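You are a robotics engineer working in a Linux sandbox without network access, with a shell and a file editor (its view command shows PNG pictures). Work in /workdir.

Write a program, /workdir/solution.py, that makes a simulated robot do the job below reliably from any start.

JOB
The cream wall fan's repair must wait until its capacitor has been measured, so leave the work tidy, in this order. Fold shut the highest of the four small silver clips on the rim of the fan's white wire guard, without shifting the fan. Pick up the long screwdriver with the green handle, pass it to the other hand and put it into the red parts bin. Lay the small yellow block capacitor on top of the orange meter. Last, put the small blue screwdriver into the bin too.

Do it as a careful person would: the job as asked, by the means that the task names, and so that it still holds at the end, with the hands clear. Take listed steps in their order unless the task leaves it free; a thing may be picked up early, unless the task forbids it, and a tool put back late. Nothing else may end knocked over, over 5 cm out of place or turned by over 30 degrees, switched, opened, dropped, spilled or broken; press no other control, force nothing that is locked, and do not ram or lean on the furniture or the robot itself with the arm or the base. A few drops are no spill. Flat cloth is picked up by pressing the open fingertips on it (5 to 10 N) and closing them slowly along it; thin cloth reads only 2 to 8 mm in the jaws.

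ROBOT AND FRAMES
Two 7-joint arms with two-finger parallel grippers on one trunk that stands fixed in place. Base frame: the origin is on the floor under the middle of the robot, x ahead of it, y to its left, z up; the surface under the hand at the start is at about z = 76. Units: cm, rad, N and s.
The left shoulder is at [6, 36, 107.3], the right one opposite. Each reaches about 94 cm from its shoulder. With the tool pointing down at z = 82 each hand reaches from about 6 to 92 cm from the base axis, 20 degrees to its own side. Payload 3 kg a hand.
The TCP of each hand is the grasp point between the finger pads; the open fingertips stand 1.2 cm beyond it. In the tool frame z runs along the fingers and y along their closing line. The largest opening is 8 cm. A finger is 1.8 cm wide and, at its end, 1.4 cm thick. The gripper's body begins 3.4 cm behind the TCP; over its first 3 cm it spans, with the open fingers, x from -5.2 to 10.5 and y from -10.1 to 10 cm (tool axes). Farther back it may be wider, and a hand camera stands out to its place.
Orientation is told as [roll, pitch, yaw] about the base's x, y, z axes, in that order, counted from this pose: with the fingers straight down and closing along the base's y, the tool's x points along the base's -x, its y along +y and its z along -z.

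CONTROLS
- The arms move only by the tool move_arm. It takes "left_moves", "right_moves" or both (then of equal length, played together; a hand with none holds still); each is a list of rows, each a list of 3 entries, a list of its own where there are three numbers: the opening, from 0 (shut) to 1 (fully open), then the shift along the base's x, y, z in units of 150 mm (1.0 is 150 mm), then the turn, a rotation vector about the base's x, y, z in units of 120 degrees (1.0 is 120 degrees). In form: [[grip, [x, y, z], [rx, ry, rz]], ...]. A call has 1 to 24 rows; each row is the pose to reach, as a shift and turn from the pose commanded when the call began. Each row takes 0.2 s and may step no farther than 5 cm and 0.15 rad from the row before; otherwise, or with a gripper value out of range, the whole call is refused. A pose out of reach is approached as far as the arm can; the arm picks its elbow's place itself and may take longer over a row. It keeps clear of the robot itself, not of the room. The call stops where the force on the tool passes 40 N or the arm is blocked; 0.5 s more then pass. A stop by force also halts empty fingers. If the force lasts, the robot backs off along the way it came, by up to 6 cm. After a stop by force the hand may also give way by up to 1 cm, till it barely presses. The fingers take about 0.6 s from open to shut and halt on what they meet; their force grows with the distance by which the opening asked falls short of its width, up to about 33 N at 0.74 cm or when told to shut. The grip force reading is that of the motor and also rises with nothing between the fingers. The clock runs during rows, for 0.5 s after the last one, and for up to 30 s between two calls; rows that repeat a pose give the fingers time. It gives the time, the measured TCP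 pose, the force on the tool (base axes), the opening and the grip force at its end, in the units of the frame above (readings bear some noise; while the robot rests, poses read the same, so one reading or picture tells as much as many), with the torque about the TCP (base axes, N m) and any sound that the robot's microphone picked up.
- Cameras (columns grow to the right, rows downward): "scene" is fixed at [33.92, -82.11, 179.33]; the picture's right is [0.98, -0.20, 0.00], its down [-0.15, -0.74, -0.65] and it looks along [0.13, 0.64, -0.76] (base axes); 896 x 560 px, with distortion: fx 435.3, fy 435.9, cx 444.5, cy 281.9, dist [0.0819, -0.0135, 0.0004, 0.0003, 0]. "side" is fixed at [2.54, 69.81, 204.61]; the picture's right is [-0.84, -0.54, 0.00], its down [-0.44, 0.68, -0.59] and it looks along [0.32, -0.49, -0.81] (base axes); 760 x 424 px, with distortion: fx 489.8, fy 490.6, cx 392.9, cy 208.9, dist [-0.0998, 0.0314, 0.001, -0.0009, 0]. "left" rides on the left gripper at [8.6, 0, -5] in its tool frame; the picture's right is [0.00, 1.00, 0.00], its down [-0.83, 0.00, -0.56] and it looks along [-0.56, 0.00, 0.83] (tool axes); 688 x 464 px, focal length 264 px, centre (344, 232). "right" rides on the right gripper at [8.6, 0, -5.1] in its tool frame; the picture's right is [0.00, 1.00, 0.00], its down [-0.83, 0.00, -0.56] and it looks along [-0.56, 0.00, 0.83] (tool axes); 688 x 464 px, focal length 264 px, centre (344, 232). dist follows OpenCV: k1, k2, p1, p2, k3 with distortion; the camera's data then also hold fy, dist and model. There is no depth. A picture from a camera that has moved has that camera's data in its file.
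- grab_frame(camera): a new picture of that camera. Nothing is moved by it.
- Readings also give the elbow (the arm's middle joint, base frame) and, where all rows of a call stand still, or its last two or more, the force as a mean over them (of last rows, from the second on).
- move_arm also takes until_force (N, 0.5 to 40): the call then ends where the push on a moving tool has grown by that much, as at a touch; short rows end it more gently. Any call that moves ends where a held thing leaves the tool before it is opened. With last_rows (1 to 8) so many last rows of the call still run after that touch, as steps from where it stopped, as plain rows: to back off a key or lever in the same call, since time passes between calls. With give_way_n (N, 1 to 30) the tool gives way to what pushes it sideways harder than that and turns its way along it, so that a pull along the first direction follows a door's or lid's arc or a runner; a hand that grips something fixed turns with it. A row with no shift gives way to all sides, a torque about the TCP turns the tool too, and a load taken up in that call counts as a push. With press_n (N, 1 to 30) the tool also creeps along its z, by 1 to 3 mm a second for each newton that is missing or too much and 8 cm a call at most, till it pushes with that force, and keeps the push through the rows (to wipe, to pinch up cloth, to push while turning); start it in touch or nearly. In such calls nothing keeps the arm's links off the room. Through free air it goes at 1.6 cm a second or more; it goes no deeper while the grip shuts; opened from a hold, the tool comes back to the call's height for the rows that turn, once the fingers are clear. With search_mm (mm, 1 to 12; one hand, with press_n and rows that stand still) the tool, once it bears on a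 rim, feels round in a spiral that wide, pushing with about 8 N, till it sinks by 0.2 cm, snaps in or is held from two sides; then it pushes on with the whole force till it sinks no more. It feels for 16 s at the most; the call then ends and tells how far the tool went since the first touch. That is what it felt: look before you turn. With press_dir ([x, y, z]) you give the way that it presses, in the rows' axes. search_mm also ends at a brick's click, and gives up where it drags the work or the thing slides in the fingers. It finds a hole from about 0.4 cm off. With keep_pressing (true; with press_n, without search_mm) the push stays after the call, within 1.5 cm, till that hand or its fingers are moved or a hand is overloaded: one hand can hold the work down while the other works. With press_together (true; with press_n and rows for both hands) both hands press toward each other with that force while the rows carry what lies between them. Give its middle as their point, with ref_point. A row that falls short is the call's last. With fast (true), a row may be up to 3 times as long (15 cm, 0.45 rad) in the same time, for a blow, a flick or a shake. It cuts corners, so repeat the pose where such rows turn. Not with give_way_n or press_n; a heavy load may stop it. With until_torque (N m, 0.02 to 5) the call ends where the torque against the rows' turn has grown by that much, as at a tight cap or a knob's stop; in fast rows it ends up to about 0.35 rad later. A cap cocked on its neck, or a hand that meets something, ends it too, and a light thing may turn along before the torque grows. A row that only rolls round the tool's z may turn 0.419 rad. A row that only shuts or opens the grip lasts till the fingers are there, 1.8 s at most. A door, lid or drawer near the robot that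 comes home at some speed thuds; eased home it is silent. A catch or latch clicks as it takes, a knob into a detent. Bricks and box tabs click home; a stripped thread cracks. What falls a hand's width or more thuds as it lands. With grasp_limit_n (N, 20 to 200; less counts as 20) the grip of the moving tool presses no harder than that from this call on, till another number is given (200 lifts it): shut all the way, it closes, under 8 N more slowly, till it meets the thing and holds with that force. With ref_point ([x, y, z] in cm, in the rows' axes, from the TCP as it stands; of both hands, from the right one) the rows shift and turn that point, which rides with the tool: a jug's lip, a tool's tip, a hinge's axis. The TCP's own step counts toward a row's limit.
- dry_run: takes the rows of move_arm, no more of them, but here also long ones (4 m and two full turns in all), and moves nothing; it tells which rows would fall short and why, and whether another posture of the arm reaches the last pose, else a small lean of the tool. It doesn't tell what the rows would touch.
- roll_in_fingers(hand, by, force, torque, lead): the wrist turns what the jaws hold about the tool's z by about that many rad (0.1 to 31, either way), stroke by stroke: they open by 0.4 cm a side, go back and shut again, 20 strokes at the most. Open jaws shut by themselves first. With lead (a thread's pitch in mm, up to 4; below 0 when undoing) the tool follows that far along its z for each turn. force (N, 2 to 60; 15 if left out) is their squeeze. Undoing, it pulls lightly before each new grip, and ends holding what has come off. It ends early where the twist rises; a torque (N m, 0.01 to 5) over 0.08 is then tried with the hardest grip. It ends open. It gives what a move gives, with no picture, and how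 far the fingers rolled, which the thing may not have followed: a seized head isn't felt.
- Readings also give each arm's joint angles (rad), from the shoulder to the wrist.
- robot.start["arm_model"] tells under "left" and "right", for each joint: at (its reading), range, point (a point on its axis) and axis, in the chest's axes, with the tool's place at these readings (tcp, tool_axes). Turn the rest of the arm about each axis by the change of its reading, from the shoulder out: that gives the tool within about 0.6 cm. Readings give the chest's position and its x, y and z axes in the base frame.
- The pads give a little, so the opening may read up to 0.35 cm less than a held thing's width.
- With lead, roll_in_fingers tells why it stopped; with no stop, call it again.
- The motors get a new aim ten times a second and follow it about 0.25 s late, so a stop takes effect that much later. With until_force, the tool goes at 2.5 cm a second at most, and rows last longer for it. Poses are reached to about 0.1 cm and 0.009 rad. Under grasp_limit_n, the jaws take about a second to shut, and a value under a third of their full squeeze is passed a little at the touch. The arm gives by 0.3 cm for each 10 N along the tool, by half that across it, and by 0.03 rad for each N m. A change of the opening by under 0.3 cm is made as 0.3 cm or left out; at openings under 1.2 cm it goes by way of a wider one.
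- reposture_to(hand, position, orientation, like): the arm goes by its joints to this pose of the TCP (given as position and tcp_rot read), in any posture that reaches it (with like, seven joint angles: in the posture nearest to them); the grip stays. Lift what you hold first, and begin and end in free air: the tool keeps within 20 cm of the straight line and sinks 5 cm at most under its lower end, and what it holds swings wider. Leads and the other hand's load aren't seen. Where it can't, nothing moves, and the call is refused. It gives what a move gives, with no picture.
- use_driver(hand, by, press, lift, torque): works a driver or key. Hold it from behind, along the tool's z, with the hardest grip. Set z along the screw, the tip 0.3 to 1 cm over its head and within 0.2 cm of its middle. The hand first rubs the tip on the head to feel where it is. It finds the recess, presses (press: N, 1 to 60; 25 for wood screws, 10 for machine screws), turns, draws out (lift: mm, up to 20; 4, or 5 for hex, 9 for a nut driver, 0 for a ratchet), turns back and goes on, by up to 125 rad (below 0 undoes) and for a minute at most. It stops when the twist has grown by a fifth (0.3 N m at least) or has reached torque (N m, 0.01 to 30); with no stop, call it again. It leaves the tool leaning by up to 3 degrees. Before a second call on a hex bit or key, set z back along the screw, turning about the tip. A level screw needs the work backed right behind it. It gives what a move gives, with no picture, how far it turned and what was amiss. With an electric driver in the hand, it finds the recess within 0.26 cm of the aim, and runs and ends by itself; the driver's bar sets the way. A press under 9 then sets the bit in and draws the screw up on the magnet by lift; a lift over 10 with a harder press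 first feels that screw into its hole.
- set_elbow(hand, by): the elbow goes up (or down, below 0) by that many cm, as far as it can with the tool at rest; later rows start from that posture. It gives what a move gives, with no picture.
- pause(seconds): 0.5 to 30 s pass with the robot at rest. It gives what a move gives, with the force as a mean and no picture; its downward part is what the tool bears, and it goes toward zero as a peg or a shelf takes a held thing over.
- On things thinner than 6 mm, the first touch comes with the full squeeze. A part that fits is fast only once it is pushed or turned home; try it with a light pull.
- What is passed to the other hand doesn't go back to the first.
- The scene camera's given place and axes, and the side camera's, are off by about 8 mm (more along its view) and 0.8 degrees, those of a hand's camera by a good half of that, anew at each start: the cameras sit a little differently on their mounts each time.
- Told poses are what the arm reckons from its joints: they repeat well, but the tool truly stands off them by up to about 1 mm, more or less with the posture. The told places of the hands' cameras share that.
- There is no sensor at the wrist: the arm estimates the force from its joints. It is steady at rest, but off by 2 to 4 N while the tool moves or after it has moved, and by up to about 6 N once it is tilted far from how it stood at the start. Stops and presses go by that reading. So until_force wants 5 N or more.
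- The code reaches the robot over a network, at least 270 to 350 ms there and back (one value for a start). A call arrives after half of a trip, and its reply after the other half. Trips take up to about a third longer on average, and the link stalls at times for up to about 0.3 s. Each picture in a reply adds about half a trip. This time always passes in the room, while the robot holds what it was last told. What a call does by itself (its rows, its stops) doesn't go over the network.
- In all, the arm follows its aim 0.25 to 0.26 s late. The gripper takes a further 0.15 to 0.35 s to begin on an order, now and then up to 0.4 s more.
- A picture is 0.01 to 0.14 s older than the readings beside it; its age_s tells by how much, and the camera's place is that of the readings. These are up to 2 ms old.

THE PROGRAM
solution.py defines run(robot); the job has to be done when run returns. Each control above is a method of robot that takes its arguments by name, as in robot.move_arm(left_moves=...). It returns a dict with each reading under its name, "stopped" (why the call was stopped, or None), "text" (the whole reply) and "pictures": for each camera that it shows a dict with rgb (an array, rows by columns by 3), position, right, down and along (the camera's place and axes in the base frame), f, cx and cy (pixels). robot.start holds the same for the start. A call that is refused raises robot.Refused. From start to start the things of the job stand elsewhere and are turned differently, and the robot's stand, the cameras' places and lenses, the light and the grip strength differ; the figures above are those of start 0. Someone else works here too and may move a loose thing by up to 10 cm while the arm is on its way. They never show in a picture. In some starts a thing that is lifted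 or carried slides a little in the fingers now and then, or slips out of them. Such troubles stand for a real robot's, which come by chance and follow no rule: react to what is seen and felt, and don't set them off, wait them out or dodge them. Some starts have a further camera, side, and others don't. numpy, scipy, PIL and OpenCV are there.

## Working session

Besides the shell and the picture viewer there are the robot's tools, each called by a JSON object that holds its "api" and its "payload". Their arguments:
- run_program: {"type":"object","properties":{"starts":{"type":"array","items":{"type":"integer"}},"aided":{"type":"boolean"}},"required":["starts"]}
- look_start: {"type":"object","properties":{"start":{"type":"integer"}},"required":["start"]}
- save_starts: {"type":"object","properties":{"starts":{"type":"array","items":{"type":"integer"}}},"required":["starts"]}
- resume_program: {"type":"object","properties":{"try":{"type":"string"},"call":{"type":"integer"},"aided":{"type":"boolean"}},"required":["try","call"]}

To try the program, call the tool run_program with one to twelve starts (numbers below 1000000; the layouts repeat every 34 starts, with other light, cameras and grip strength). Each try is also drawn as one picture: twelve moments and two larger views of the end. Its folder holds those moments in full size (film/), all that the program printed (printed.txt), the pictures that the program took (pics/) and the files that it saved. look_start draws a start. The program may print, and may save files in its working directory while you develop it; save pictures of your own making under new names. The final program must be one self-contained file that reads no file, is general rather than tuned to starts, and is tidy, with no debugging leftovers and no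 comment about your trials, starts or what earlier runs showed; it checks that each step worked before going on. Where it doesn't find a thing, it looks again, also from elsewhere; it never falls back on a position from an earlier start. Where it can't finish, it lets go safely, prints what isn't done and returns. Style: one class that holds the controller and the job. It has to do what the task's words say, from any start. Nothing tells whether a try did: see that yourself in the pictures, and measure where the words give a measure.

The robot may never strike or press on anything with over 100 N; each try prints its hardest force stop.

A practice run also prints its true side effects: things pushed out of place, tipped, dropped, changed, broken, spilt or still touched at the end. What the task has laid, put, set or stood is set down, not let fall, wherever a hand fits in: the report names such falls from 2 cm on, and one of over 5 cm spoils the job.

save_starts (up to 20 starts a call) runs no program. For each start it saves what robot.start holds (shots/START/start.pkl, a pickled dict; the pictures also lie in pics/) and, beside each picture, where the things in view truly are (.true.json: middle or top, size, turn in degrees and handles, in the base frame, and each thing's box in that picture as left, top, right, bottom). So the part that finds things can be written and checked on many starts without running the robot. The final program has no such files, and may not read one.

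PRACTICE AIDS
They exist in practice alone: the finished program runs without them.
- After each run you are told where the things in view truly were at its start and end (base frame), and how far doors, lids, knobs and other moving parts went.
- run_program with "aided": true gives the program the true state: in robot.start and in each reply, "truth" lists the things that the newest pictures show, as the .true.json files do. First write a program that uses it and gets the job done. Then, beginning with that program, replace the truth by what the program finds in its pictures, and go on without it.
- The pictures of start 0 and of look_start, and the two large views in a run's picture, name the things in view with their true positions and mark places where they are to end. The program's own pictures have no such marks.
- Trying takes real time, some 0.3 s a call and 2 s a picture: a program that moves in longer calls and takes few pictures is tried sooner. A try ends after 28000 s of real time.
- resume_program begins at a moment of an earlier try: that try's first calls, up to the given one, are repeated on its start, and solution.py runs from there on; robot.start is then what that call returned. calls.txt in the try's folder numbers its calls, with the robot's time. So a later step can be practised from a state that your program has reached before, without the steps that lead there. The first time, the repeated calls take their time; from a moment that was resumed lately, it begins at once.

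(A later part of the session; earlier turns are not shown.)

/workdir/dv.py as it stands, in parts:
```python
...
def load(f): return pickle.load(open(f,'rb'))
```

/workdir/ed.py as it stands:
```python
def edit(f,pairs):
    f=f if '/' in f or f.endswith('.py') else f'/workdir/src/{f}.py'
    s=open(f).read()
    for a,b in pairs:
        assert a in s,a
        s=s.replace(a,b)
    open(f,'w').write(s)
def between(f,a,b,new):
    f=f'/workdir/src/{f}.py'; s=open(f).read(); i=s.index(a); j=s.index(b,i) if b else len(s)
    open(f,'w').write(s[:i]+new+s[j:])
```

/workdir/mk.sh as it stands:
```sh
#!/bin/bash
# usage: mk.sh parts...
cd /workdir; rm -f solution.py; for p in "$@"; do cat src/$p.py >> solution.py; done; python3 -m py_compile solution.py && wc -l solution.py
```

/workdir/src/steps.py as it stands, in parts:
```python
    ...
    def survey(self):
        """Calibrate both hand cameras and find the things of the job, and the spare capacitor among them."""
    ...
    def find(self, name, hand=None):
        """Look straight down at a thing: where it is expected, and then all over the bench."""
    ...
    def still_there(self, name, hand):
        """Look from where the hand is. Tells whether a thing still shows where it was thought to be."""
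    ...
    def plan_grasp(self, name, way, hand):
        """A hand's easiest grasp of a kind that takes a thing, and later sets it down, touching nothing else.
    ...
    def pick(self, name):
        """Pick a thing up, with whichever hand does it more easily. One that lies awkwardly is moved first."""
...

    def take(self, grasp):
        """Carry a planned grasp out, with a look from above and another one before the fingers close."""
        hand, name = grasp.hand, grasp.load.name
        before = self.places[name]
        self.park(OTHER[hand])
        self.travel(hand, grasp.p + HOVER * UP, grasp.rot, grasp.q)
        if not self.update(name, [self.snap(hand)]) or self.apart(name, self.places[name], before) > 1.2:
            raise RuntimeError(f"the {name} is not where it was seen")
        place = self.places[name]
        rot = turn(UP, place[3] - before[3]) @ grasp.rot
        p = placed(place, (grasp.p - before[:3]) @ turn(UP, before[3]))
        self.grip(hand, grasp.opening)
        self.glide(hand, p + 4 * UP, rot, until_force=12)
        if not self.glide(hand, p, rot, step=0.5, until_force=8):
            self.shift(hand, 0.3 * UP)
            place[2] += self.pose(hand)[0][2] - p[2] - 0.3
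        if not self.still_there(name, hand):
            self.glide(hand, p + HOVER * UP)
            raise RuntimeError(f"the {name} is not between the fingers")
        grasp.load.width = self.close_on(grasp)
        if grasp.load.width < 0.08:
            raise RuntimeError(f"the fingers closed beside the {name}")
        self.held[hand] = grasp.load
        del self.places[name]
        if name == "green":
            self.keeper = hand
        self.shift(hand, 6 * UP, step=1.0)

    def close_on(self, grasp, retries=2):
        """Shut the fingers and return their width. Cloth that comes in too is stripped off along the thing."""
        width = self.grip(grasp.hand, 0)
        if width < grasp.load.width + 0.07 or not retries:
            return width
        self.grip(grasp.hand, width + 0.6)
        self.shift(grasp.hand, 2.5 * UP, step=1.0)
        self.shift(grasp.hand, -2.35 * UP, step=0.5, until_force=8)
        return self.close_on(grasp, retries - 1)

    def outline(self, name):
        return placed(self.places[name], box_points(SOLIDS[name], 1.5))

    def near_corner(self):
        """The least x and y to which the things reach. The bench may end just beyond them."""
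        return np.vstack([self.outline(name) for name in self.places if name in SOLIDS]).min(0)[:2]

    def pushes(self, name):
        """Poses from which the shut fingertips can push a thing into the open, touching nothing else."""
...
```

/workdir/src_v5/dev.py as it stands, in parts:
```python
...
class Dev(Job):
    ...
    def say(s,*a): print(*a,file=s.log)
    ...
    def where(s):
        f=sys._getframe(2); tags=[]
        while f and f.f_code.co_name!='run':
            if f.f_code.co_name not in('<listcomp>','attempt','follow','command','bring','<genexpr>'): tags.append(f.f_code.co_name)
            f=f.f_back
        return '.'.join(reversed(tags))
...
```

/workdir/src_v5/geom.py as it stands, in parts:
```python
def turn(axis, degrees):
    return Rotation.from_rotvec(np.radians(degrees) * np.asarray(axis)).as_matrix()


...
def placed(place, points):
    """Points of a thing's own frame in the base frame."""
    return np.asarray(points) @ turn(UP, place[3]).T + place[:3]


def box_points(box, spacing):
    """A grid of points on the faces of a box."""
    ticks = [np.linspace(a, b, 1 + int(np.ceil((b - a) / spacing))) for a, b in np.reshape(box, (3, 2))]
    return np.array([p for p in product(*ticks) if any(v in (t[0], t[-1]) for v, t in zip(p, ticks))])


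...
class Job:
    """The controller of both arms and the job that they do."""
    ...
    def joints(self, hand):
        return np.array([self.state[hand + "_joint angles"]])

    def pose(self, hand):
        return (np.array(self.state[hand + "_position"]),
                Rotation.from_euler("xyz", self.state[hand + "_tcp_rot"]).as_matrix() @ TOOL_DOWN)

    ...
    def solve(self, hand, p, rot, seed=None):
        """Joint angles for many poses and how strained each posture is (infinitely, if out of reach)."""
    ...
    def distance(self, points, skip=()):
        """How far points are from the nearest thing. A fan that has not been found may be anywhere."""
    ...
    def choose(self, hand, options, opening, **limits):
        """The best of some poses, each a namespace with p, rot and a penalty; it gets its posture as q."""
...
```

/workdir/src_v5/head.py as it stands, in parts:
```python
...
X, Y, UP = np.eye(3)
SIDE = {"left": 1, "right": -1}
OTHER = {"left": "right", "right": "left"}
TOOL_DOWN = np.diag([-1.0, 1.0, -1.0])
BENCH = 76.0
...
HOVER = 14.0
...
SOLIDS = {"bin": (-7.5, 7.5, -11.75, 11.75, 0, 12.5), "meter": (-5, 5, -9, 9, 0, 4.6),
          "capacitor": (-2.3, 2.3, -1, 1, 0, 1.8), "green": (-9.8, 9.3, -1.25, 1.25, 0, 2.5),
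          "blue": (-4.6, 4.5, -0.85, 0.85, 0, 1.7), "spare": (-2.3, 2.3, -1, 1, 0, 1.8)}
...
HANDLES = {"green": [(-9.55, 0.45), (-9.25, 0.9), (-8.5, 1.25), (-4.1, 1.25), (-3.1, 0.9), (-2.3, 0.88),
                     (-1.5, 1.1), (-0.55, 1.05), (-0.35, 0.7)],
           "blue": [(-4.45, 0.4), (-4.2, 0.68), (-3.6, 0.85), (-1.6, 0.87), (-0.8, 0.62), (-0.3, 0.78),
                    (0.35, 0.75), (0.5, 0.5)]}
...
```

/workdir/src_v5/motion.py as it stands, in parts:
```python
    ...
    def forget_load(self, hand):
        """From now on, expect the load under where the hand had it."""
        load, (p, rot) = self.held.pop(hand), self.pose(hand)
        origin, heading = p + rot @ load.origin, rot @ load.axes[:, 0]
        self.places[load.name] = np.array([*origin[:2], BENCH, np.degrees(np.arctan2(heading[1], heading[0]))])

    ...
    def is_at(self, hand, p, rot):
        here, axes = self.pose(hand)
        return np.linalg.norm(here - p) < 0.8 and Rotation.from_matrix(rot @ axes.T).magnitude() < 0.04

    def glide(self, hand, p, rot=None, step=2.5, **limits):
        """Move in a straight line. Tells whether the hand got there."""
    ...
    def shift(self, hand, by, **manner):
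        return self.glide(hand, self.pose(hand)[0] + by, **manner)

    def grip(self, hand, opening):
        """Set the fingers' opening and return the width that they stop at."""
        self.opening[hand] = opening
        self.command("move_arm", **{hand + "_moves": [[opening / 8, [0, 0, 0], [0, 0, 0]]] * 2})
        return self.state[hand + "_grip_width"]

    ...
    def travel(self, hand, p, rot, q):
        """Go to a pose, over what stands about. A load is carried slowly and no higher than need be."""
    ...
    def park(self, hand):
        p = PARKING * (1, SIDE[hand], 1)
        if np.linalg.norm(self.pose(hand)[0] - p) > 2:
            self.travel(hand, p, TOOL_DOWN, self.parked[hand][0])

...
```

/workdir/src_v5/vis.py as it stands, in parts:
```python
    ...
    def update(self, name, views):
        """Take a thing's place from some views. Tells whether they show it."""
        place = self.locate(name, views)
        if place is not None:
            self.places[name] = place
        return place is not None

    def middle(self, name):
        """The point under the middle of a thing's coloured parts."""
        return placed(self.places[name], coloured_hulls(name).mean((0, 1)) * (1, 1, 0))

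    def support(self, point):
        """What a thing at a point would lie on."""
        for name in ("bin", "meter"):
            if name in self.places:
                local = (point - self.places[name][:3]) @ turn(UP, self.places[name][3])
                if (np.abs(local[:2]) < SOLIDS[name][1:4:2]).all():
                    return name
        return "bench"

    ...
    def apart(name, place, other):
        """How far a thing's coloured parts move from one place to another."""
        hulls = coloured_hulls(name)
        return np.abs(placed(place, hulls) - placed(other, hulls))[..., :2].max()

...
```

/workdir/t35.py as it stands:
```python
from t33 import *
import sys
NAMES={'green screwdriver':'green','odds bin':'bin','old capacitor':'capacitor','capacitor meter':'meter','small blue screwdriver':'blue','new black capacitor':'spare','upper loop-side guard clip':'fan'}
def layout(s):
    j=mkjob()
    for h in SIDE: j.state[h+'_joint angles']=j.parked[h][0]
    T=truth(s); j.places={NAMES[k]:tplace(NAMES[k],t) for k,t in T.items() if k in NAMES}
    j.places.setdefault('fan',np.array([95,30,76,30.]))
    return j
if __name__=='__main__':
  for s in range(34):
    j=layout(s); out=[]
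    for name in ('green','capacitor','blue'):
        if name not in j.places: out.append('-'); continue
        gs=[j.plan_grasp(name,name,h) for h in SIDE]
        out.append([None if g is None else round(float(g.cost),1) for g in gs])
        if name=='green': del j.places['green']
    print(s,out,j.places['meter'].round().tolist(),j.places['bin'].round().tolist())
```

```bash
cd /workdir && cat > src/inj3.py <<'EOF'

class Inj(Dev):
    def snap(s,hand): return Job.snap(s,hand)
    def run(s):
        s.survey()
        rng=np.random.default_rng()
        S=np.array([(x,y,BENCH) for x in range(46,66,3) for y in range(-5,50,3)],float)
        spot=S[np.minimum(s.distance(S,['blue']),S[:,0]-s.places['fan'][0]+71.5).argmax()]
        s.say('SPOT',spot,s.distance(spot[None],['blue']))
        n=0; bad=0
        while n<30 and bad<5:
            try:
                if not s.held:
                    s.find('blue'); s.pick('blue')
                hand,=s.held; l=s.held[hand]
                h,tilt=[(14,0),(18,0),(18,15),(3,0),(14,8)][n%5]
                opts=[]
                for yaw in range(0,360,30):
                    A=turn(UP,yaw)@turn(Y,tilt); rot=A@l.axes.T
                    opts.append(SimpleNamespace(p=spot+h*UP-rot@l.origin,rot=rot,penalty=0))
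                b=s.choose(hand,opts,5,margin=2,entry=5*UP); s.travel(hand,b.p,b.rot,b.q)
                s.forget_load(hand); m0=s.middle('blue'); yaw0=s.places['blue'][3]; s.grip(hand,4)
                s.find('blue'); d=(s.middle('blue')-m0)@turn(UP,yaw0)
                s.say('DROP',h,tilt,d[:2].round(1),round(np.linalg.norm(d[:2]),1)); n+=1; bad=0
            except RuntimeError as e:
                s.say('ERR',e); bad+=1
                if 'not found' in str(e): break
Dev0,Dev=Dev,Inj
EOF
./mk.sh head geom motion cam vis steps dev inj3
```

```text
1309 solution.py
```

{"api": "run_program", "payload": {"starts": [0,2,12], "aided": true}}

```text
start 0: the program ran to its end; ended at 126 s after 44 calls; force stops 0; side effects: blue screwdriver is still touched; picture: runs/038_start0/film.png
truly, at the start (base frame, cm): upper loop-side guard clip middle [78.3, 22.6, 106.0], turned to 80.0 degrees (shut 0.0, open 80.0); green screwdriver middle [83.2, -30.3, 77.4], turned 11.0 degrees; odds bin middle [35.5, -23.6, 82.2], turned -90.0 degrees; old capacitor middle [45.2, 2.3, 76.9], turned 146.0 degrees; capacitor meter middle [30.5, 23.3, 78.3], turned -54.0 degrees; small blue screwdriver middle [47.1, -53.8, 76.8], turned 56.0 degrees
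truly, at the end (base frame, cm): green screwdriver middle [83.2, -30.3, 77.4], turned 11.0 degrees; odds bin middle [35.5, -23.6, 82.2], turned -90.0 degrees; old capacitor middle [45.2, 2.3, 76.9], turned 146.0 degrees; capacitor meter middle [30.5, 23.3, 78.3], turned -54.0 degrees; small blue screwdriver middle [47.1, -53.8, 82.8], turned 55.0 degrees; yellow wire offcut middle [73.8, -53.2, 76.4]; red wire offcut middle [74.4, -53.4, 76.3]; drift punch middle [73.0, -50.9, 76.8], turned -168.0 degrees; rusty bolt middle [75.5, -72.8, 78.0], turned -15.0 degrees; red jar lid middle [77.0, -75.0, 85.1], turned -70.0 degrees; screw jar middle [77.0, -75.0, 80.7], turned -70.0 degrees; long black cloth middle [80.8, -46.9, 77.3], its own corners [[86.2, -55.9, 76.5], [92.8, -69.3, 76.0], [59.2, -26.2, 76.2], [52.1, -31.4, 76.1]], 48% lying open; yellow screwdriver middle [87.6, -53.7, 77.3], turned 9.0 degrees; flat file middle [80.5, -37.2, 76.4], turned 9.0 degrees; back plate middle [88.6, -47.3, 78.1], turned 8.0 degrees
truly, parts that move: upper loop-side guard clip turns from 0 (shut) to 80 (open) degrees: 80 at the start, 80 to 80 on the way, 80 at the end; fan head turns from 0 (shut) to 35 (open) degrees: 0.1 at the start, 0.1 to 0.1 on the way, 0.1 at the end; pliers handle turns from 0 (shut) to 32 (open) degrees: 0.2 at the start, 0.2 to 0.2 on the way, 0.2 at the end; meter test key slides from 0 (shut) to 2 (open) mm: -0 at the start, -0 to -0 on the way, -0 at the end; fan rotor turns from 0 (shut) to 360 (open) degrees: -0 at the start, -0 to -0 on the way, -0 at the end; fan tilt joint turns from 0 (shut) to 25 (open) degrees: -0 at the start, -0 to -0 on the way, -0 at the end; meter needle turns from 0 (shut) to 90 (open) degrees: 0 at the start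, 0 to 0 on the way, 0 at the end

start 2: the program ran to its end; ended at 126 s after 46 calls; force stops 0; side effects: blue screwdriver is still touched; picture: runs/038_start2/film.png
truly, at the start (base frame, cm): upper loop-side guard clip middle [83.3, 37.6, 106.0], turned to 80.0 degrees (shut 0.0, open 80.0); green screwdriver middle [88.2, -15.3, 77.4], turned 11.0 degrees; odds bin middle [38.6, -18.1, 82.2], turned -74.0 degrees; old capacitor middle [47.5, -2.6, 76.9], turned -177.0 degrees; capacitor meter middle [33.2, 33.6, 78.3], turned 14.0 degrees; small blue screwdriver middle [46.8, -38.2, 76.8], turned 105.0 degrees
truly, at the end (base frame, cm): upper loop-side guard clip middle [83.3, 37.6, 106.0], turned to 80.0 degrees (shut 0.0, open 80.0); green screwdriver middle [88.2, -15.3, 77.4], turned 11.0 degrees; odds bin middle [38.6, -18.1, 82.2], turned -74.0 degrees; old capacitor middle [47.5, -2.6, 76.9], turned -177.0 degrees; capacitor meter middle [33.2, 33.6, 78.3], turned 14.0 degrees; small blue screwdriver middle [46.7, -38.2, 82.8], turned 106.0 degrees; drift punch middle [78.0, -35.9, 76.8], turned -168.0 degrees; red wire offcut middle [79.4, -38.4, 76.3]; red jar lid middle [82.1, -60.0, 85.1], turned -70.0 degrees; screw jar middle [82.1, -60.0, 80.7], turned -70.0 degrees; long black cloth middle [85.8, -31.9, 77.3], its own corners [[91.2, -40.9, 76.5], [97.8, -54.3, 76.0], [64.2, -11.2, 76.2], [57.1, -16.4, 76.1]], 48% lying open; yellow screwdriver middle [92.6, -38.7, 77.3], turned 9.0 degrees; rusty bolt middle [82.1, -62.7, 78.0], turned -90.0 degrees; flat file middle [85.5, -22.2, 76.4], turned 9.0 degrees
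truly, parts that move: upper loop-side guard clip turns from 0 (shut) to 80 (open) degrees: 80 at the start, 80 to 80 on the way, 80 at the end; pliers handle turns from 0 (shut) to 32 (open) degrees: 0.2 at the start, 0.2 to 0.2 on the way, 0.2 at the end; meter test key slides from 0 (shut) to 2 (open) mm: -0 at the start, -0 to -0 on the way, -0 at the end; meter needle turns from 0 (shut) to 90 (open) degrees: 0 at the start, 0 to 0 on the way, 0 at the end; fan head turns from 0 (shut) to 35 (open) degrees: 0.1 at the start, 0.1 to 0.1 on the way, 0.1 at the end; fan rotor turns from 0 (shut) to 360 (open) degrees: -0 at the start, -0 to -0 on the way, -0 at the end; fan tilt joint turns from 0 (shut) to 25 (open) degrees: -0 at the start, -0 to -0 on the way, -0 at the end

start 12: the program ran to its end; ended at 127 s after 46 calls; force stops 0; side effects: blue screwdriver is still touched; picture: runs/038_start12/film.png
truly, at the start (base frame, cm): upper loop-side guard clip middle [78.3, 32.7, 106.0], turned to 80.0 degrees (shut 0.0, open 80.0); green screwdriver middle [83.2, -20.2, 77.4], turned 11.0 degrees; odds bin middle [39.1, -14.4, 82.2], turned -85.0 degrees; old capacitor middle [35.1, 0.3, 76.9], turned 38.0 degrees; capacitor meter middle [45.2, 30.4, 78.3], turned -60.0 degrees; small blue screwdriver middle [44.4, -38.1, 76.8], turned 85.0 degrees
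truly, at the end (base frame, cm): upper loop-side guard clip middle [78.3, 32.7, 106.0], turned to 80.0 degrees (shut 0.0, open 80.0); green screwdriver middle [83.2, -20.2, 77.4], turned 11.0 degrees; odds bin middle [39.1, -14.4, 82.2], turned -85.0 degrees; old capacitor middle [35.1, 0.3, 76.9], turned 38.0 degrees; capacitor meter middle [45.2, 30.4, 78.3], turned -60.0 degrees; small blue screwdriver middle [44.3, -38.2, 82.8], turned 85.0 degrees; drift punch middle [73.0, -40.9, 76.8], turned -168.0 degrees; long black cloth middle [80.8, -36.9, 77.3], its own corners [[86.2, -45.8, 76.5], [92.8, -59.3, 76.0], [59.2, -16.1, 76.2], [52.1, -21.4, 76.1]], 48% lying open; yellow screwdriver middle [87.6, -43.7, 77.3], turned 9.0 degrees; flat file middle [80.5, -27.2, 76.4], turned 9.0 degrees; red jar lid middle [77.1, -65.0, 85.1], turned -70.0 degrees; screw jar middle [77.1, -65.0, 80.7], turned -70.0 degrees; rusty bolt middle [77.1, -67.7, 78.0], turned -90.0 degrees; back plate middle [88.6, -37.3, 78.1], turned 8.0 degrees
truly, parts that move: upper loop-side guard clip turns from 0 (shut) to 80 (open) degrees: 80 at the start, 80 to 80 on the way, 80 at the end; fan head turns from 0 (shut) to 35 (open) degrees: 0.1 at the start, 0.1 to 0.1 on the way, 0.1 at the end; pliers handle turns from 0 (shut) to 32 (open) degrees: 0.2 at the start, 0.2 to 0.2 on the way, 0.2 at the end; meter test key slides from 0 (shut) to 2 (open) mm: -0 at the start, -0 to -0 on the way, -0 at the end; meter needle turns from 0 (shut) to 90 (open) degrees: 0 at the start, 0 to 0 on the way, 0 at the end; fan rotor turns from 0 (shut) to 360 (open) degrees: -0 at the start, -0 to -0 on the way, -0 at the end; fan tilt joint turns from 0 (shut) to 25 (open) degrees: -0 at the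 start, -0 to -0 on the way, -0 at the end
```

```bash
cd /workdir && tail -8 runs/038_start0/log.txt | cut -c1-150; grep SPOT runs/038_start*/log.txt
```

```text
STILL blue score 0.84 apart 0.11 err [-0.13, -0.06, 0.0, -0.03]
  123 pick.take.close_on.grip r [45.3, -56.3, 77.6] F[2, 2, 0] w1.56 q[-0.5, 0.4, 0.0, 2.5, -0.7, 0.4, -0.8] 
  126 pick.take.shift.glide r [45.3, -56.3, 83.6] F[1, 1, 1] w1.52 q[-0.5, 0.2, 0.1, 2.5, -0.6, 0.5, -0.9] 
ERR the right hand has no clear way there
ERR the right hand has no clear way there
ERR the right hand has no clear way there
ERR the right hand has no clear way there
ERR the right hand has no clear way there
runs/038_start0/log.txt:SPOT [61. 49. 76.] [30.3473991]
runs/038_start12/log.txt:SPOT [64. 49. 76.] [16.66471471]
runs/038_start2/log.txt:SPOT [61. 49. 76.] [25.72851665]
```

```bash
cd /workdir && sed -i 's/for y in range(-5,50,3)/for y in range(-5,21,3)/; s/s.distance(S,\[.blue.\]),S/s.distance(S,["blue","spare"]),S/' src/inj3.py && ./mk.sh head geom motion cam vis steps dev inj3 && python3 - <<'EOF'
from t35 import *
for s in range(34):
    j=layout(s)
    S=np.array([(x,y,BENCH) for x in range(46,66,3) for y in range(-5,21,3)],float)
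    d=np.minimum(j.distance(S,['blue']),S[:,0]-j.places['fan'][0]+71.5); print(s,S[d.argmax()][:2],d.max().round(),end=' | ')
EOF
```

```text
1309 solution.py
0 [58. 19.] 17.0 | 1 [64.  7.] 12.0 | 2 [58. 16.] 18.0 | 3 [64. -5.] 18.0 | 4 [64. -5.] 18.0 | 5 [64. 16.] 14.0 | 6 [64. 10.] 15.0 | 7 [61. -5.] 17.0 | 8 [64. 19.] 14.0 | 9 [61. -5.] 18.0 | 10 [58. -5.] 18.0 | 11 [64. -5.] 16.0 | 12 [55. 10.] 16.0 | 13 [61. 13.] 18.0 | 14 [55. 13.] 22.0 | 15 [52. 10.] 19.0 | 16 [58.  1.] 21.0 | 17 [58. -5.] 18.0 | 18 [52.  7.] 17.0 | 19 [64. -2.] 16.0 | 20 [64. -5.] 18.0 | 21 [61. 19.] 16.0 | 22 [58. 13.] 17.0 | 23 [64.  1.] 17.0 | 24 [64.  1.] 18.0 | 25 [61. 19.] 15.0 | 26 [64. -5.] 17.0 | 27 [61. -5.] 20.0 | 28 [64. 19.] 12.0 | 29 [64.  7.] 15.0 | 30 [61. -5.] 16.0 | 31 [58.  1.] 18.0 | 32 [46. 16.] 17.0 | 33 [64. -5.] 9.0 | 
```

{"api": "run_program", "payload": {"starts": [14,2], "aided": true}}

```text
start 14: the program ran to its end; ended at 803 s after 350 calls; force stops 0; side effects: blue screwdriver was dropped, not set down; small blue screwdriver was let fall 18 cm into its place; picture: runs/039_start14/film.png
truly, at the start (base frame, cm): upper loop-side guard clip middle [83.3, 37.7, 106.0], turned to 80.0 degrees (shut 0.0, open 80.0); green screwdriver middle [88.2, -15.2, 77.4], turned 11.0 degrees; odds bin middle [44.0, -17.1, 82.2], turned -89.0 degrees; old capacitor middle [31.5, 14.2, 76.9], turned 105.0 degrees; capacitor meter middle [45.0, 42.6, 78.3], turned 29.0 degrees; small blue screwdriver middle [33.2, -36.4, 76.8], turned 90.0 degrees
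truly, at the end (base frame, cm): green screwdriver middle [88.2, -15.2, 77.4], turned 11.0 degrees; odds bin middle [44.0, -17.1, 82.2], turned -89.0 degrees; old capacitor middle [31.5, 14.2, 76.9], turned 105.0 degrees; capacitor meter middle [45.0, 42.6, 78.3], turned 29.0 degrees; small blue screwdriver middle [57.5, 16.2, 76.8], turned 91.0 degrees; new black capacitor middle [55.0, 9.7, 76.9], turned -90.0 degrees; taped splice middle [76.4, 14.3, 76.5], turned -90.0 degrees; red motor lead middle [80.5, 25.3, 83.2]; fan head middle [87.0, 24.6, 86.1], turned to 0.1 degrees (shut 0.0, open 35.0); yellow swing lead middle [84.7, 12.3, 77.3]; fan tilt joint middle [96.2, 20.4, 89.1], turned to -0.0 degrees (shut 0.0, open 25.0); twisted wires in the base middle [94.1, 5.5, 82.7]; fan rotor middle [95.8, 30.5, 92.5], turned to -0.0 degrees (shut 0.0, open 360.0); wall fan middle [99.7, 7.0, 87.8], turned -59.0 degrees; brown switch wire middle [97.0, -0.6, 91.4]
truly, parts that move: upper loop-side guard clip turns from 0 (shut) to 80 (open) degrees: 80 at the start, 80 to 80 on the way, 80 at the end; pliers handle turns from 0 (shut) to 32 (open) degrees: 0.2 at the start, 0.2 to 0.2 on the way, 0.2 at the end; meter test key slides from 0 (shut) to 2 (open) mm: -0 at the start, -0 to -0 on the way, -0 at the end; fan head turns from 0 (shut) to 35 (open) degrees: 0.1 at the start, 0.1 to 0.1 on the way, 0.1 at the end; fan rotor turns from 0 (shut) to 360 (open) degrees: -0 at the start, -0 to -0 on the way, -0 at the end; fan tilt joint turns from 0 (shut) to 25 (open) degrees: -0 at the start, -0 to -0 on the way, -0 at the end; meter needle turns from 0 (shut) to 90 (open) degrees: 0 at the start, 0 to 0 on the way, 0 at the end; fan speed knob turns from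 0 (shut) to 135 (open) degrees: 0 at the start, 0 to 0 on the way, 0 at the end

start 2: the program ran to its end; ended at 1309 s after 572 calls; force stops 0; side effects: blue screwdriver was dropped, not set down; small blue screwdriver was let fall 17 cm into its place; picture: runs/039_start2/film.png
truly, at the start (base frame, cm): upper loop-side guard clip middle [83.3, 37.6, 106.0], turned to 80.0 degrees (shut 0.0, open 80.0); green screwdriver middle [88.2, -15.3, 77.4], turned 11.0 degrees; odds bin middle [38.6, -18.1, 82.2], turned -74.0 degrees; old capacitor middle [47.5, -2.6, 76.9], turned -177.0 degrees; capacitor meter middle [33.2, 33.6, 78.3], turned 14.0 degrees; small blue screwdriver middle [46.8, -38.2, 76.8], turned 105.0 degrees
truly, at the end (base frame, cm): upper loop-side guard clip middle [83.3, 37.6, 106.0], turned to 80.0 degrees (shut 0.0, open 80.0); green screwdriver middle [88.2, -15.3, 77.4], turned 11.0 degrees; odds bin middle [38.6, -18.1, 82.2], turned -74.0 degrees; old capacitor middle [47.5, -2.6, 76.9], turned -177.0 degrees; capacitor meter middle [33.2, 33.6, 78.3], turned 14.0 degrees; small blue screwdriver middle [59.7, 20.9, 76.8], turned -82.0 degrees; new black capacitor middle [54.4, 8.9, 76.9], turned -83.0 degrees; taped splice middle [76.4, 14.3, 76.5], turned -90.0 degrees; red motor lead middle [80.5, 25.3, 83.2]; fan head middle [87.0, 24.6, 86.1], turned to 0.1 degrees (shut 0.0, open 35.0); meter test key middle [34.9, 26.6, 79.8], slid to -0.0 (shut 0.0, open 0.2); yellow swing lead middle [84.7, 12.3, 77.3]; black motor wire middle [94.4, 5.5, 86.7]; fan tilt joint middle [96.2, 20.3, 89.1], turned to -0.0 degrees (shut 0.0, open 25.0); twisted wires in the base middle [94.1, 5.5, 82.7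]; wall fan middle [99.7, 7.0, 87.8], turned -59.0 degrees
truly, parts that move: upper loop-side guard clip turns from 0 (shut) to 80 (open) degrees: 80 at the start, 80 to 80 on the way, 80 at the end; pliers handle turns from 0 (shut) to 32 (open) degrees: 0.2 at the start, 0.2 to 0.2 on the way, 0.2 at the end; meter test key slides from 0 (shut) to 2 (open) mm: -0 at the start, -0 to -0 on the way, -0 at the end; meter needle turns from 0 (shut) to 90 (open) degrees: 0 at the start, 0 to 0 on the way, 0 at the end; fan head turns from 0 (shut) to 35 (open) degrees: 0.1 at the start, 0.1 to 0.1 on the way, 0.1 at the end; fan rotor turns from 0 (shut) to 360 (open) degrees: -0 at the start, -0 to -0 on the way, -0 at the end; fan tilt joint turns from 0 (shut) to 25 (open) degrees: -0 at the start, -0 to -0 on the way, -0 at the end; fan speed knob turns from 0 (shut) to 135 (open) degrees: 0 at the start, 0 to 0 on the way, 0 at the end
```

```bash
cd /workdir && grep -h "^DROP" runs/039_start*/log.txt | awk '{k=$2" "$3; a[k]=a[k]" "$NF} END{for(k in a) print k":"a[k]}'; grep -h "^ERR" runs/039_start*/log.txt | sort | uniq -c; tail -12 runs/039_start14/log.txt | cut -c1-170
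```

```text
18 0: 3.1 0.1 5.8 0.1 17.0 0.0 0.1 10.3 0.1
14 8: 15.4 12.6 7.1 11.9 4.5 5.7 10.6 12.1 5.1
18 15: 3.9 8.5 14.3 10.0 17.4 14.0 5.8 9.6 9.4
14 0: 8.9 7.2 7.6 3.2 0.1 2.5 0.6 5.9 10.5 2.4
3 0: 0.1 3.0 1.1 0.1 1.6 0.1 0.2 2.0 0.1
      5 ERR the blue is not between the fingers
      1 ERR the blue left the left hand
ERR the blue is not between the fingers
  785 find.look_at.travel.swing l [54.3, 8.7, 104.3] F[0, 1, 0] w3.6 q[0.5, 0.1, 0.2, 2.1, -0.4, 1.1, -1.3] 
  787 find.look_at.grip l [54.3, 8.7, 104.3] F[0, 1, 0] w8.0 q[0.5, 0.1, 0.2, 2.1, -0.4, 1.1, -1.3] 
LOC blue [57.4, 16.1, 76.0, 92.1] err [24.16, 52.51, 0.0, 2.12] BIG [(0.93, 57, 16, 92), (0.78, 58, 12, 272)]
  790 pick.take.travel.swing l [57.2, 18.9, 91.6] F[0, 1, 0] w8.0 q[0.3, 0.2, 0.0, 2.2, -0.3, 0.9, -0.9] 
LOC blue [57.4, 15.9, 76.0, 91.8] err [24.2, 52.33, 0.0, 1.81] BIG [(0.9, 57, 16, 92), (0.74, 58, 12, 271)]
  793 pick.take.grip l [57.2, 19.0, 91.6] F[1, 0, 0] w3.6 q[0.3, 0.2, 0.0, 2.2, -0.3, 0.9, -0.9] 
  798 pick.take.glide l [57.4, 18.8, 81.6] F[1, 0, 2] w3.6 q[0.4, 0.5, -0.0, 2.2, -0.4, 0.7, -0.9] 
  800 pick.take.glide l [57.3, 18.8, 77.6] F[0, 1, 1] w3.6 q[0.4, 0.6, -0.0, 2.1, -0.4, 0.6, -0.8] 
STILL blue score 0.58 apart 1.69 err [24.2, 52.33, 0.0, 1.81] BIG
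  803 pick.take.glide l [57.2, 18.8, 91.6] F[1, 2, -2] w3.6 q[0.4, 0.2, 0.0, 2.2, -0.3, 0.9, -0.9] 
ERR the blue is not between the fingers
```

```bash
cd /workdir && ls runs/039_start14/pics | tail -4; grep -h "STILL" runs/039_start*/log.txt | cut -c1-34 | sort -k6 | awk '{print $4,$6}' | tr '\n' ';'; f=$(ls runs/039_start14/pics/*.png | tail -1); python3 -c "
import cv2
im=cv2.imread('$f'); cv2.imwrite('v/a.png',cv2.resize(im,None,fx=1.5,fy=1.5))"
```

```text
391_left.json
391_left.png
395_left.json
395_left.png
0.86 0.01;0.73 0.03;0.97 0.04;0.77 0.05;0.86 0.05;0.94 0.05;0.94 0.05;0.86 0.06;0.99 0.07;0.81 0.08;0.88 0.08;0.95 0.08;0.96 0.08;0.74 0.09;0.86 0.09;0.94 0.09;0.85 0.10;0.88 0.10;0.90 0.10;0.93 0.10;0.93 0.10;0.79 0.11;0.79 0.11;0.84 0.11;0.86 0.11;0.88 0.11;0.84 0.12;0.75 0.13;0.84 0.13;0.91 0.13;0.92 0.13;0.68 0.14;0.75 0.14;0.90 0.14;0.92 0.14;0.59 0.16;0.73 0.16;0.79 0.16;0.80 0.16;0.89 0.17;0.90 0.17;0.84 0.18;0.89 0.18;0.90 0.18;0.34 0.32;0.74 0.53;0.73 0.61;0.62 1.62;0.58 1.69;0.56 1.87;0.57 1.98;0.55 2.14;
```

View /workdir/v/a.png

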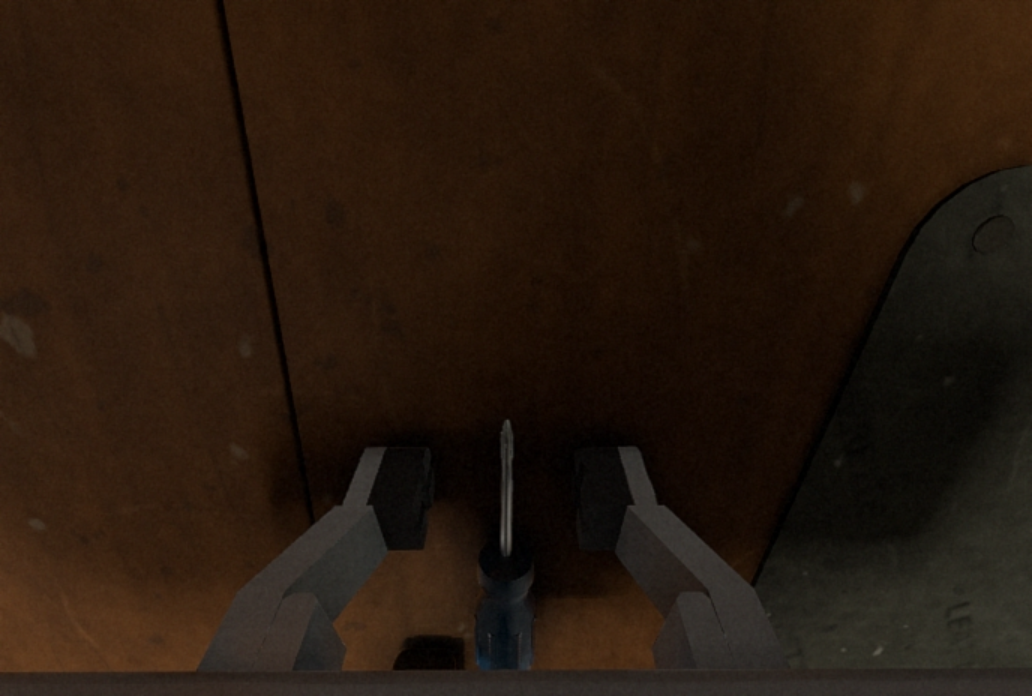

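```bash
cd /workdir && python3 - <<'EOF'
import glob,re,numpy as np,collections
E=collections.defaultdict(list)
for f in sorted(glob.glob('runs/0[23]*_start*/log.txt')):
    if int(f[5:8])<24 or int(f[5:8])==39: continue
    last=None; w=None
    for l in open(f):
        m=re.match(r'\s+\[pic (\d+) (\w+) (.*)\]',l)
        if m: last=m.groups()
        m=re.search(r' w([\d.]+) q',l)
        if m: w=float(m[1])
        m=re.match(r'STILL (\w+) score (\S+) apart (\S+)',l)
        if m: E[(m[1],round(w) if m[1] in('green','blue','capacitor') else min(round(w,0),2))].append((float(m[2]),float(m[3]),f[5:-8],last[0]))
for k,v in sorted(E.items()):
    s=np.array([x[0] for x in v]); a=np.array([x[1] for x in v])
    print(k,len(v),'score',np.percentile(s,[0,5,25,50]).round(2),'apart',np.percentile(a,[50,75,95,100]).round(2))
    print('    ',[x for x in v if x[0]<0.45 or x[1]>0.75][:14])
EOF
```

```text
Traceback (most recent call last):
  File "<stdin>", line 12, in <module>
TypeError: 'NoneType' object is not subscriptable
```

```bash
cd /workdir && python3 - <<'EOF'
import glob,re,numpy as np,collections
E=collections.defaultdict(list)
for f in sorted(glob.glob('runs/0[23]*_start*/log.txt')):
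    if int(f[5:8])<24 or int(f[5:8])>=38: continue
    last=None; w=None
    for l in open(f):
        m=re.match(r'\s+\[pic (\d+) (\w+) (.*)\]',l)
        if m: last=m.groups()
        m=re.search(r' w([\d.]+) q',l)
        if m: w=float(m[1])
        m=re.match(r'STILL (\w+) score (\S+) apart (\S+)',l)
        if m: E[(m[1],round(w*2)/2 if m[1] in('green','blue','capacitor') else min(round(w,0),2))].append((float(m[2]),float(m[3]),f[5:-8],last[0]))
for k,v in sorted(E.items()):
    s=np.array([x[0] for x in v]); a=np.array([x[1] for x in v])
    print(k,len(v),'score',np.percentile(s,[0,5,25,50]).round(2),'apart',np.percentile(a,[50,75,95,100]).round(2))
    print('    ',[x for x in v if x[0]<0.45 or x[1]>0.75][:14])
EOF
```

```text
('bin', 0.0) 66 score [0.72 0.75 0.77 0.79] apart [ 0.3   0.52  1.05 13.16]
     [(0.79, 1.08, '025_start13', '27'), (0.89, 13.16, '028_start32', '37'), (0.8, 3.29, '029_start32', '38'), (0.77, 0.77, '032_start15', '27'), (0.76, 0.95, '032_start25', '27'), (0.76, 0.8, '033_start15', '28'), (0.79, 0.8, '035_start118', '27'), (0.8, 1.47, '035_start135', '27')]
('bin', 1.0) 1 score [0.86 0.86 0.86 0.86] apart [0.65 0.65 0.65 0.65]
     []
('bin', 2.0) 62 score [0.76 0.79 0.83 0.85] apart [0.46 0.53 0.76 0.83]
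     [(0.85, 0.76, '025_start11', '41'), (0.8, 0.79, '025_start21', '38'), (0.8, 0.83, '031_start12', '38'), (0.76, 0.79, '035_start102', '43')]
('blue', 3.5) 3 score [0.67 0.67 0.69 0.71] apart [0.05 0.42 0.72 0.79]
     [(0.67, 0.79, '026_start25', '41')]
('blue', 4.5) 84 score [-0.08 -0.08  0.68  0.76] apart [ 0.15  0.2   7.33 12.03]
     [(-0.08, 10.47, '025_start20', '37'), (0.43, 0.85, '026_start26', '41'), (-0.04, 3.28, '029_start32', '57'), (-0.08, 9.64, '031_start0', '37'), (-0.08, 12.03, '031_start14', '37'), (-0.08, 8.7, '032_start20', '37'), (0.6, 0.77, '032_start20', '43'), (-0.08, 7.55, '033_start24', '37'), (-0.08, 6.07, '035_start135', '40')]
('capacitor', 4.5) 76 score [0.   0.   0.65 0.82] apart [ 0.1   0.53 49.41 53.03]
     [(0.0, 10.8, '025_start11', '31'), (0.66, 49.48, '027_start28', '43'), (0.67, 49.01, '027_start28', '46'), (0.0, 15.31, '027_start28', '49'), (0.37, 51.67, '027_start28', '52'), (0.69, 48.39, '027_start28', '55'), (0.0, 15.31, '027_start28', '58'), (0.0, 15.31, '027_start28', '61'), (0.61, 49.49, '027_start28', '64'), (0.0, 15.31, '027_start28', '67'), (0.75, 53.03, '027_start28', '70'), (0.56, 49.39, '027_start28', '73'), (0.8, 1.25, '028_start28', '38'), (0.0, 11.59, '028_start28', '41')]
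('capacitor', 6.5) 14 score [0.68 0.73 0.83 0.86] apart [0.13 0.26 0.81 1.09]
     [(0.86, 1.09, '035_start121', '31')]
('green', 4.0) 29 score [-0.08  0.36  1.01  1.03] apart [ 0.08  0.13  3.72 10.19]
     [(-0.06, 6.08, '028_start32', '48'), (-0.08, 10.19, '036_start23', '38')]
('green', 5.0) 2 score [0.95 0.95 0.95 0.96] apart [0.16 0.22 0.26 0.27]
     []
('green', 5.5) 104 score [0.21 0.8  0.92 0.93] apart [0.07 0.1  0.4  3.18]
     [(0.22, 3.02, '036_start1', '25'), (0.21, 3.18, '036_start1', '28'), (0.21, 3.15, '036_start1', '31'), (0.21, 3.12, '036_start1', '34'), (0.22, 3.08, '036_start1', '37')]
('meter', 2.0) 70 score [0.08 0.55 0.76 0.84] apart [ 0.23  0.27  9.43 22.76]
     [(0.49, 16.27, '026_start24', '35'), (0.91, 5.84, '026_start25', '30'), (0.23, 12.7, '026_start26', '30'), (0.77, 3.64, '026_start27', '35'), (0.24, 12.37, '031_start2', '32'), (0.08, 22.76, '035_start104', '32')]
```

```bash
cd /workdir && grep -h "^DROP" runs/039_start*/log.txt | sed 's/DROP //' | sort -n -k1,1 -k2,2 | awk '{k=$1" "$2; $1="";$2="";$NF=""; a[k]=a[k]$0} END{for(k in a) print k":"a[k]}'; python3 - <<'EOF'
from t35 import *
out=[]
for s in range(34):
    j=layout(s)
    if 'blue' not in j.places: continue
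    f=j.places['fan']; b=j.middle('blue'); n=j.places['bin']
    out.append((s,round(b[0]-f[0]+71.5),round(b[1]-f[1]+76),round(n[0]-f[0]+71.5),round(n[1]-f[1]+76)))
print(out)
EOF
```

```text
18 0:  [ 0. -0.]   [ 0.1 -0. ]   [-0.1 0. ]   [-0.1 0. ]   [-0.1 0. ]   [-10.3 -0.6]   [-17. 0.8]   [-3.1 0. ]   [-3.2 -4.8] 
14 8:  [-10.4 1.5]   [-11.5 3. ]   [-12.1 -0. ]   [-12.3 9.3]   [-12.5 -1.8]   [-4.5 -0.1]   [-4.9 1.5]   [-5. 2.8]   [-6.4 3.2] 
18 15:  [-0.9 -5.8]   [-14. 0.]   [-14.1 2.1]   [-17.4 0.1]   [-3.9 0.7]   [-7. 4.7]   [-7.7 5.3]   [-9.6 0.1]   [-9.7 -2.4] 
14 0:  [ 1.6 -2.8]   [-0.1 0. ]   [-0.6 0.1]   [-0.8 2.2]   [-10.2 2.6]   [-2.5 0.1]   [-3.9 6.5]   [-4.4 -7.8]   [-5.4 2.3]   [-7. -1.4] 
3 0:  [-0. -0.1]   [-0.1 0. ]   [-0.1 -0. ]   [-0.1 -0.1]   [-0.2 -0. ]   [-1.1 0.2]   [-1.6 -0. ]   [-2. -0.1]   [-3. -0.5] 
[(0, 26, 5, 15, 36), (1, 8, 6, 19, 35), (2, 22, 5, 14, 27), (3, 23, 13, 19, 33), (4, 25, 29, 10, 30), (5, 7, 12, 13, 32), (6, 5, 10, 13, 43), (7, 24, 4, 17, 32), (8, 9, 6, 16, 38), (9, 28, 32, 12, 23), (10, 29, 19, 11, 33), (11, 23, 14, 14, 48), (12, 24, 10, 19, 36), (13, 6, 12, 15, 37), (14, 8, 7, 19, 28), (15, 9, 27, 23, 29), (16, 21, 24, 10, 45), (17, 23, 14, 13, 39), (18, 13, 19, 15, 41), (19, 14, 14, 17, 35), (20, 20, 11, 19, 47), (21, 9, 9, 15, 32), (22, 8, 9, 18, 32), (23, 23, 20, 15, 42), (24, 11, 5, 16, 31), (25, 14, 8, 15, 32), (26, 20, 12, 16, 38), (27, 25, 8, 13, 29), (28, 9, 5, 20, 32), (29, 12, 5, 19, 28), (30, 22, 19, 14, 39), (31, 27, 6, 17, 32), (32, 18, 15, 15, 37), (33, 4, 15, 11, 39)]
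```

```bash
cd /workdir && python3 - <<'EOF'
from ed import *
between('steps','    def take(self, grasp):','    def close_on(self','''    def take(self, grasp):
        """Carry a planned grasp out."""
        hand, name = grasp.hand, grasp.load.name
        self.park(OTHER[hand])
        self.travel(hand, grasp.p + HOVER * UP, grasp.rot, grasp.q)
        self.straddle(grasp)
        grasp.load.width = self.close_on(grasp)
        if grasp.load.width < 0.08:
            raise RuntimeError(f"the fingers closed beside the {name}")
        self.held[hand], corner = grasp.load, self.near_corner()
        del self.places[name]
        if name == "green":
            self.keeper = hand
        self.shift(hand, 4 * UP, step=1.0)
        if name in HANDLES:
            self.leave_edges(hand, corner)

    def straddle(self, grasp):
        """Look from above, lower the open fingers round a thing, and look again.

        The close look is often in shadow, so a second look from above may overrule it.
        """
        hand, name = grasp.hand, grasp.load.name
        before = self.places[name]
        for confirmed in (False, True):
            if not self.update(name, [self.snap(hand)]) or self.apart(name, self.places[name], before) > 1.2:
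                raise RuntimeError(f"the {name} is not where it was seen")
            place = self.places[name]
            rot = turn(UP, place[3] - before[3]) @ grasp.rot
            p = placed(place, (grasp.p - before[:3]) @ turn(UP, before[3]))
            self.grip(hand, grasp.opening)
            self.glide(hand, p + 4 * UP, rot, until_force=12)
            if not self.glide(hand, p, rot, step=0.5, until_force=8):
                self.shift(hand, 0.3 * UP)
                place[2] += self.pose(hand)[0][2] - p[2] - 0.3
            if self.still_there(name, hand) or (confirmed and self.is_at(hand, p, rot)):
                return
            self.glide(hand, p + HOVER * UP)
        raise RuntimeError(f"the {name} is not between the fingers")

''')
edit('steps',[('''    def outline(self, name):
        return placed(self.places[name], box_points(SOLIDS[name], 1.5))

    def near_corner(self):
        """The least x and y to which the things reach. The bench may end just beyond them."""
        return np.vstack([self.outline(name) for name in self.places if name in SOLIDS]).min(0)[:2]

''','''    def leave_edges(self, hand, corner):
        """Carry a load away from the bench's edges while it is still low, as it would bounce far from higher up."""
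        (p, rot), shifts = self.pose(hand), np.array([(x, y, 0) for x, y in product(range(0, 37, 3), range(0, 22, 3))])
        paths = (p + np.linspace(0, shifts, 10)).reshape(-1, 3)
        q, strain = self.solve(hand, paths, rot, np.tile(self.joints(hand), (len(paths), 1)))
        room = np.where(strain < strain[0] + 1, self.room(hand, q, self.opening[hand], ["bench"]), -np.inf)
        clear = room.reshape(10, -1).min(0) > min(2, room[0] - 0.1)
        gain = np.minimum((p + shifts)[:, :2] - corner, 17).min(1) - 0.1 * np.linalg.norm(shifts, axis=1)
        self.shift(hand, shifts[np.where(clear, gain, -np.inf).argmax()])

''')])
edit('vis',[('''    def support(self, point):''','''    def outline(self, name):
        return placed(self.places[name], box_points(SOLIDS[name], 1.5))

    def near_corner(self):
        """The least x and y to which the things reach. The bench may end just beyond them."""
        return np.vstack([self.outline(name) for name in self.places if name in SOLIDS]).min(0)[:2]

    def support(self, point):''')])
EOF
cat > t44.py <<'EOF'
from t35 import *
for s in range(int(sys.argv[1]),34,2):
    j=layout(s)
    if 'blue' not in j.places or 'meter' not in j.places: continue
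    f=j.places['fan']; del j.places['green']; j.places['capacitor']=j.places['meter']+[0,0,3.6,0]
    gs=[g for g in (j.plan_grasp('blue','blue',h) for h in SIDE) if g]
    if not gs: print(s,'no grasp'); continue
    g=min(gs,key=lambda g:g.cost); h=g.hand; c=j.near_corner(); del j.places['blue']; j.held={h:g.load}
    p=g.p+4*UP; q,_=j.solve(h,p[None],g.rot[None],g.q[None])
    j.state[h+'_position']=p; j.state[h+'_tcp_rot']=Rot.from_matrix(g.rot@TOOL_DOWN).as_euler('xyz'); j.state[h+'_joint angles']=q[0]; j.opening[h]=0
    E=np.array([f[0]-71.5,f[1]-76])
    j.shift=lambda h,by: print(s,h,'from',(p[:2]-E).round(),'to',(p[:2]+by[:2]-E).round(),'corner',(c-E).round(),flush=True)
    j.leave_edges(h,c)
EOF
./mk.sh head geom motion cam vis steps; (python3 t44.py 0 > o1.txt 2>&1 & python3 t44.py 1 > o2.txt 2>&1; wait); cat o1.txt o2.txt | sort -n
```

```text
1226 solution.py
0 right from [25.  4.] to [37. 19.] corner [0. 2.]
1 right from [7. 7.] to [40. 16.] corner [5. 3.]
2 right from [23.  4.] to [38. 19.] corner [0. 2.]
3 right from [22. 13.] to [58. 31.] corner [ 2. 12.]
4 left from [29. 30.] to [29. 36.] corner [ 1. 17.]
5 right from [ 7. 13.] to [ 7. 13.] corner [1. 6.]
6 right from [ 4. 10.] to [37. 25.] corner [2. 8.]
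7 right from [21.  7.] to [30. 19.] corner [4. 2.]
8 right from [8. 6.] to [41. 21.] corner [1. 4.]
9 right from [27. 31.] to [27. 31.] corner [ 2. 10.]
10 right from [29. 18.] to [35. 36.] corner [ 2. 17.]
11 right from [23. 13.] to [23. 28.] corner [ 1. 11.]
12 right from [24.  9.] to [45. 24.] corner [7. 7.]
13 right from [ 6. 13.] to [36. 22.] corner [4. 6.]
14 right from [8. 6.] to [11.  9.] corner [7. 4.]
15 no grasp
16 right from [20. 24.] to [56. 33.] corner [ 2. 22.]
17 right from [22. 14.] to [43. 29.] corner [ 1. 12.]
18 right from [13. 20.] to [34. 23.] corner [ 6. 13.]
19 right from [13. 13.] to [13. 13.] corner [ 9. 12.]
20 right from [20. 12.] to [29. 24.] corner [10.  5.]
21 right from [10. 10.] to [31. 19.] corner [3. 3.]
22 right from [ 9. 10.] to [ 9. 10.] corner [2. 6.]
23 right from [23. 21.] to [38. 33.] corner [ 4. 14.]
24 right from [13.  5.] to [13.  5.] corner [5. 3.]
25 right from [15.  9.] to [15.  9.] corner [4. 5.]
26 right from [19. 12.] to [37. 27.] corner [ 3. 10.]
27 right from [25.  7.] to [40. 22.] corner [-0.  5.]
28 right from [9. 4.] to [15. 10.] corner [7. 2.]
29 right from [12.  4.] to [42. 13.] corner [5. 2.]
30 right from [22. 20.] to [40. 32.] corner [ 3. 13.]
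31 right from [27.  5.] to [48. 20.] corner [7. 3.]
32 right from [19. 14.] to [40. 17.] corner [ 2. 12.]
33 right from [ 4. 14.] to [ 4. 17.] corner [ 1. 12.]
```

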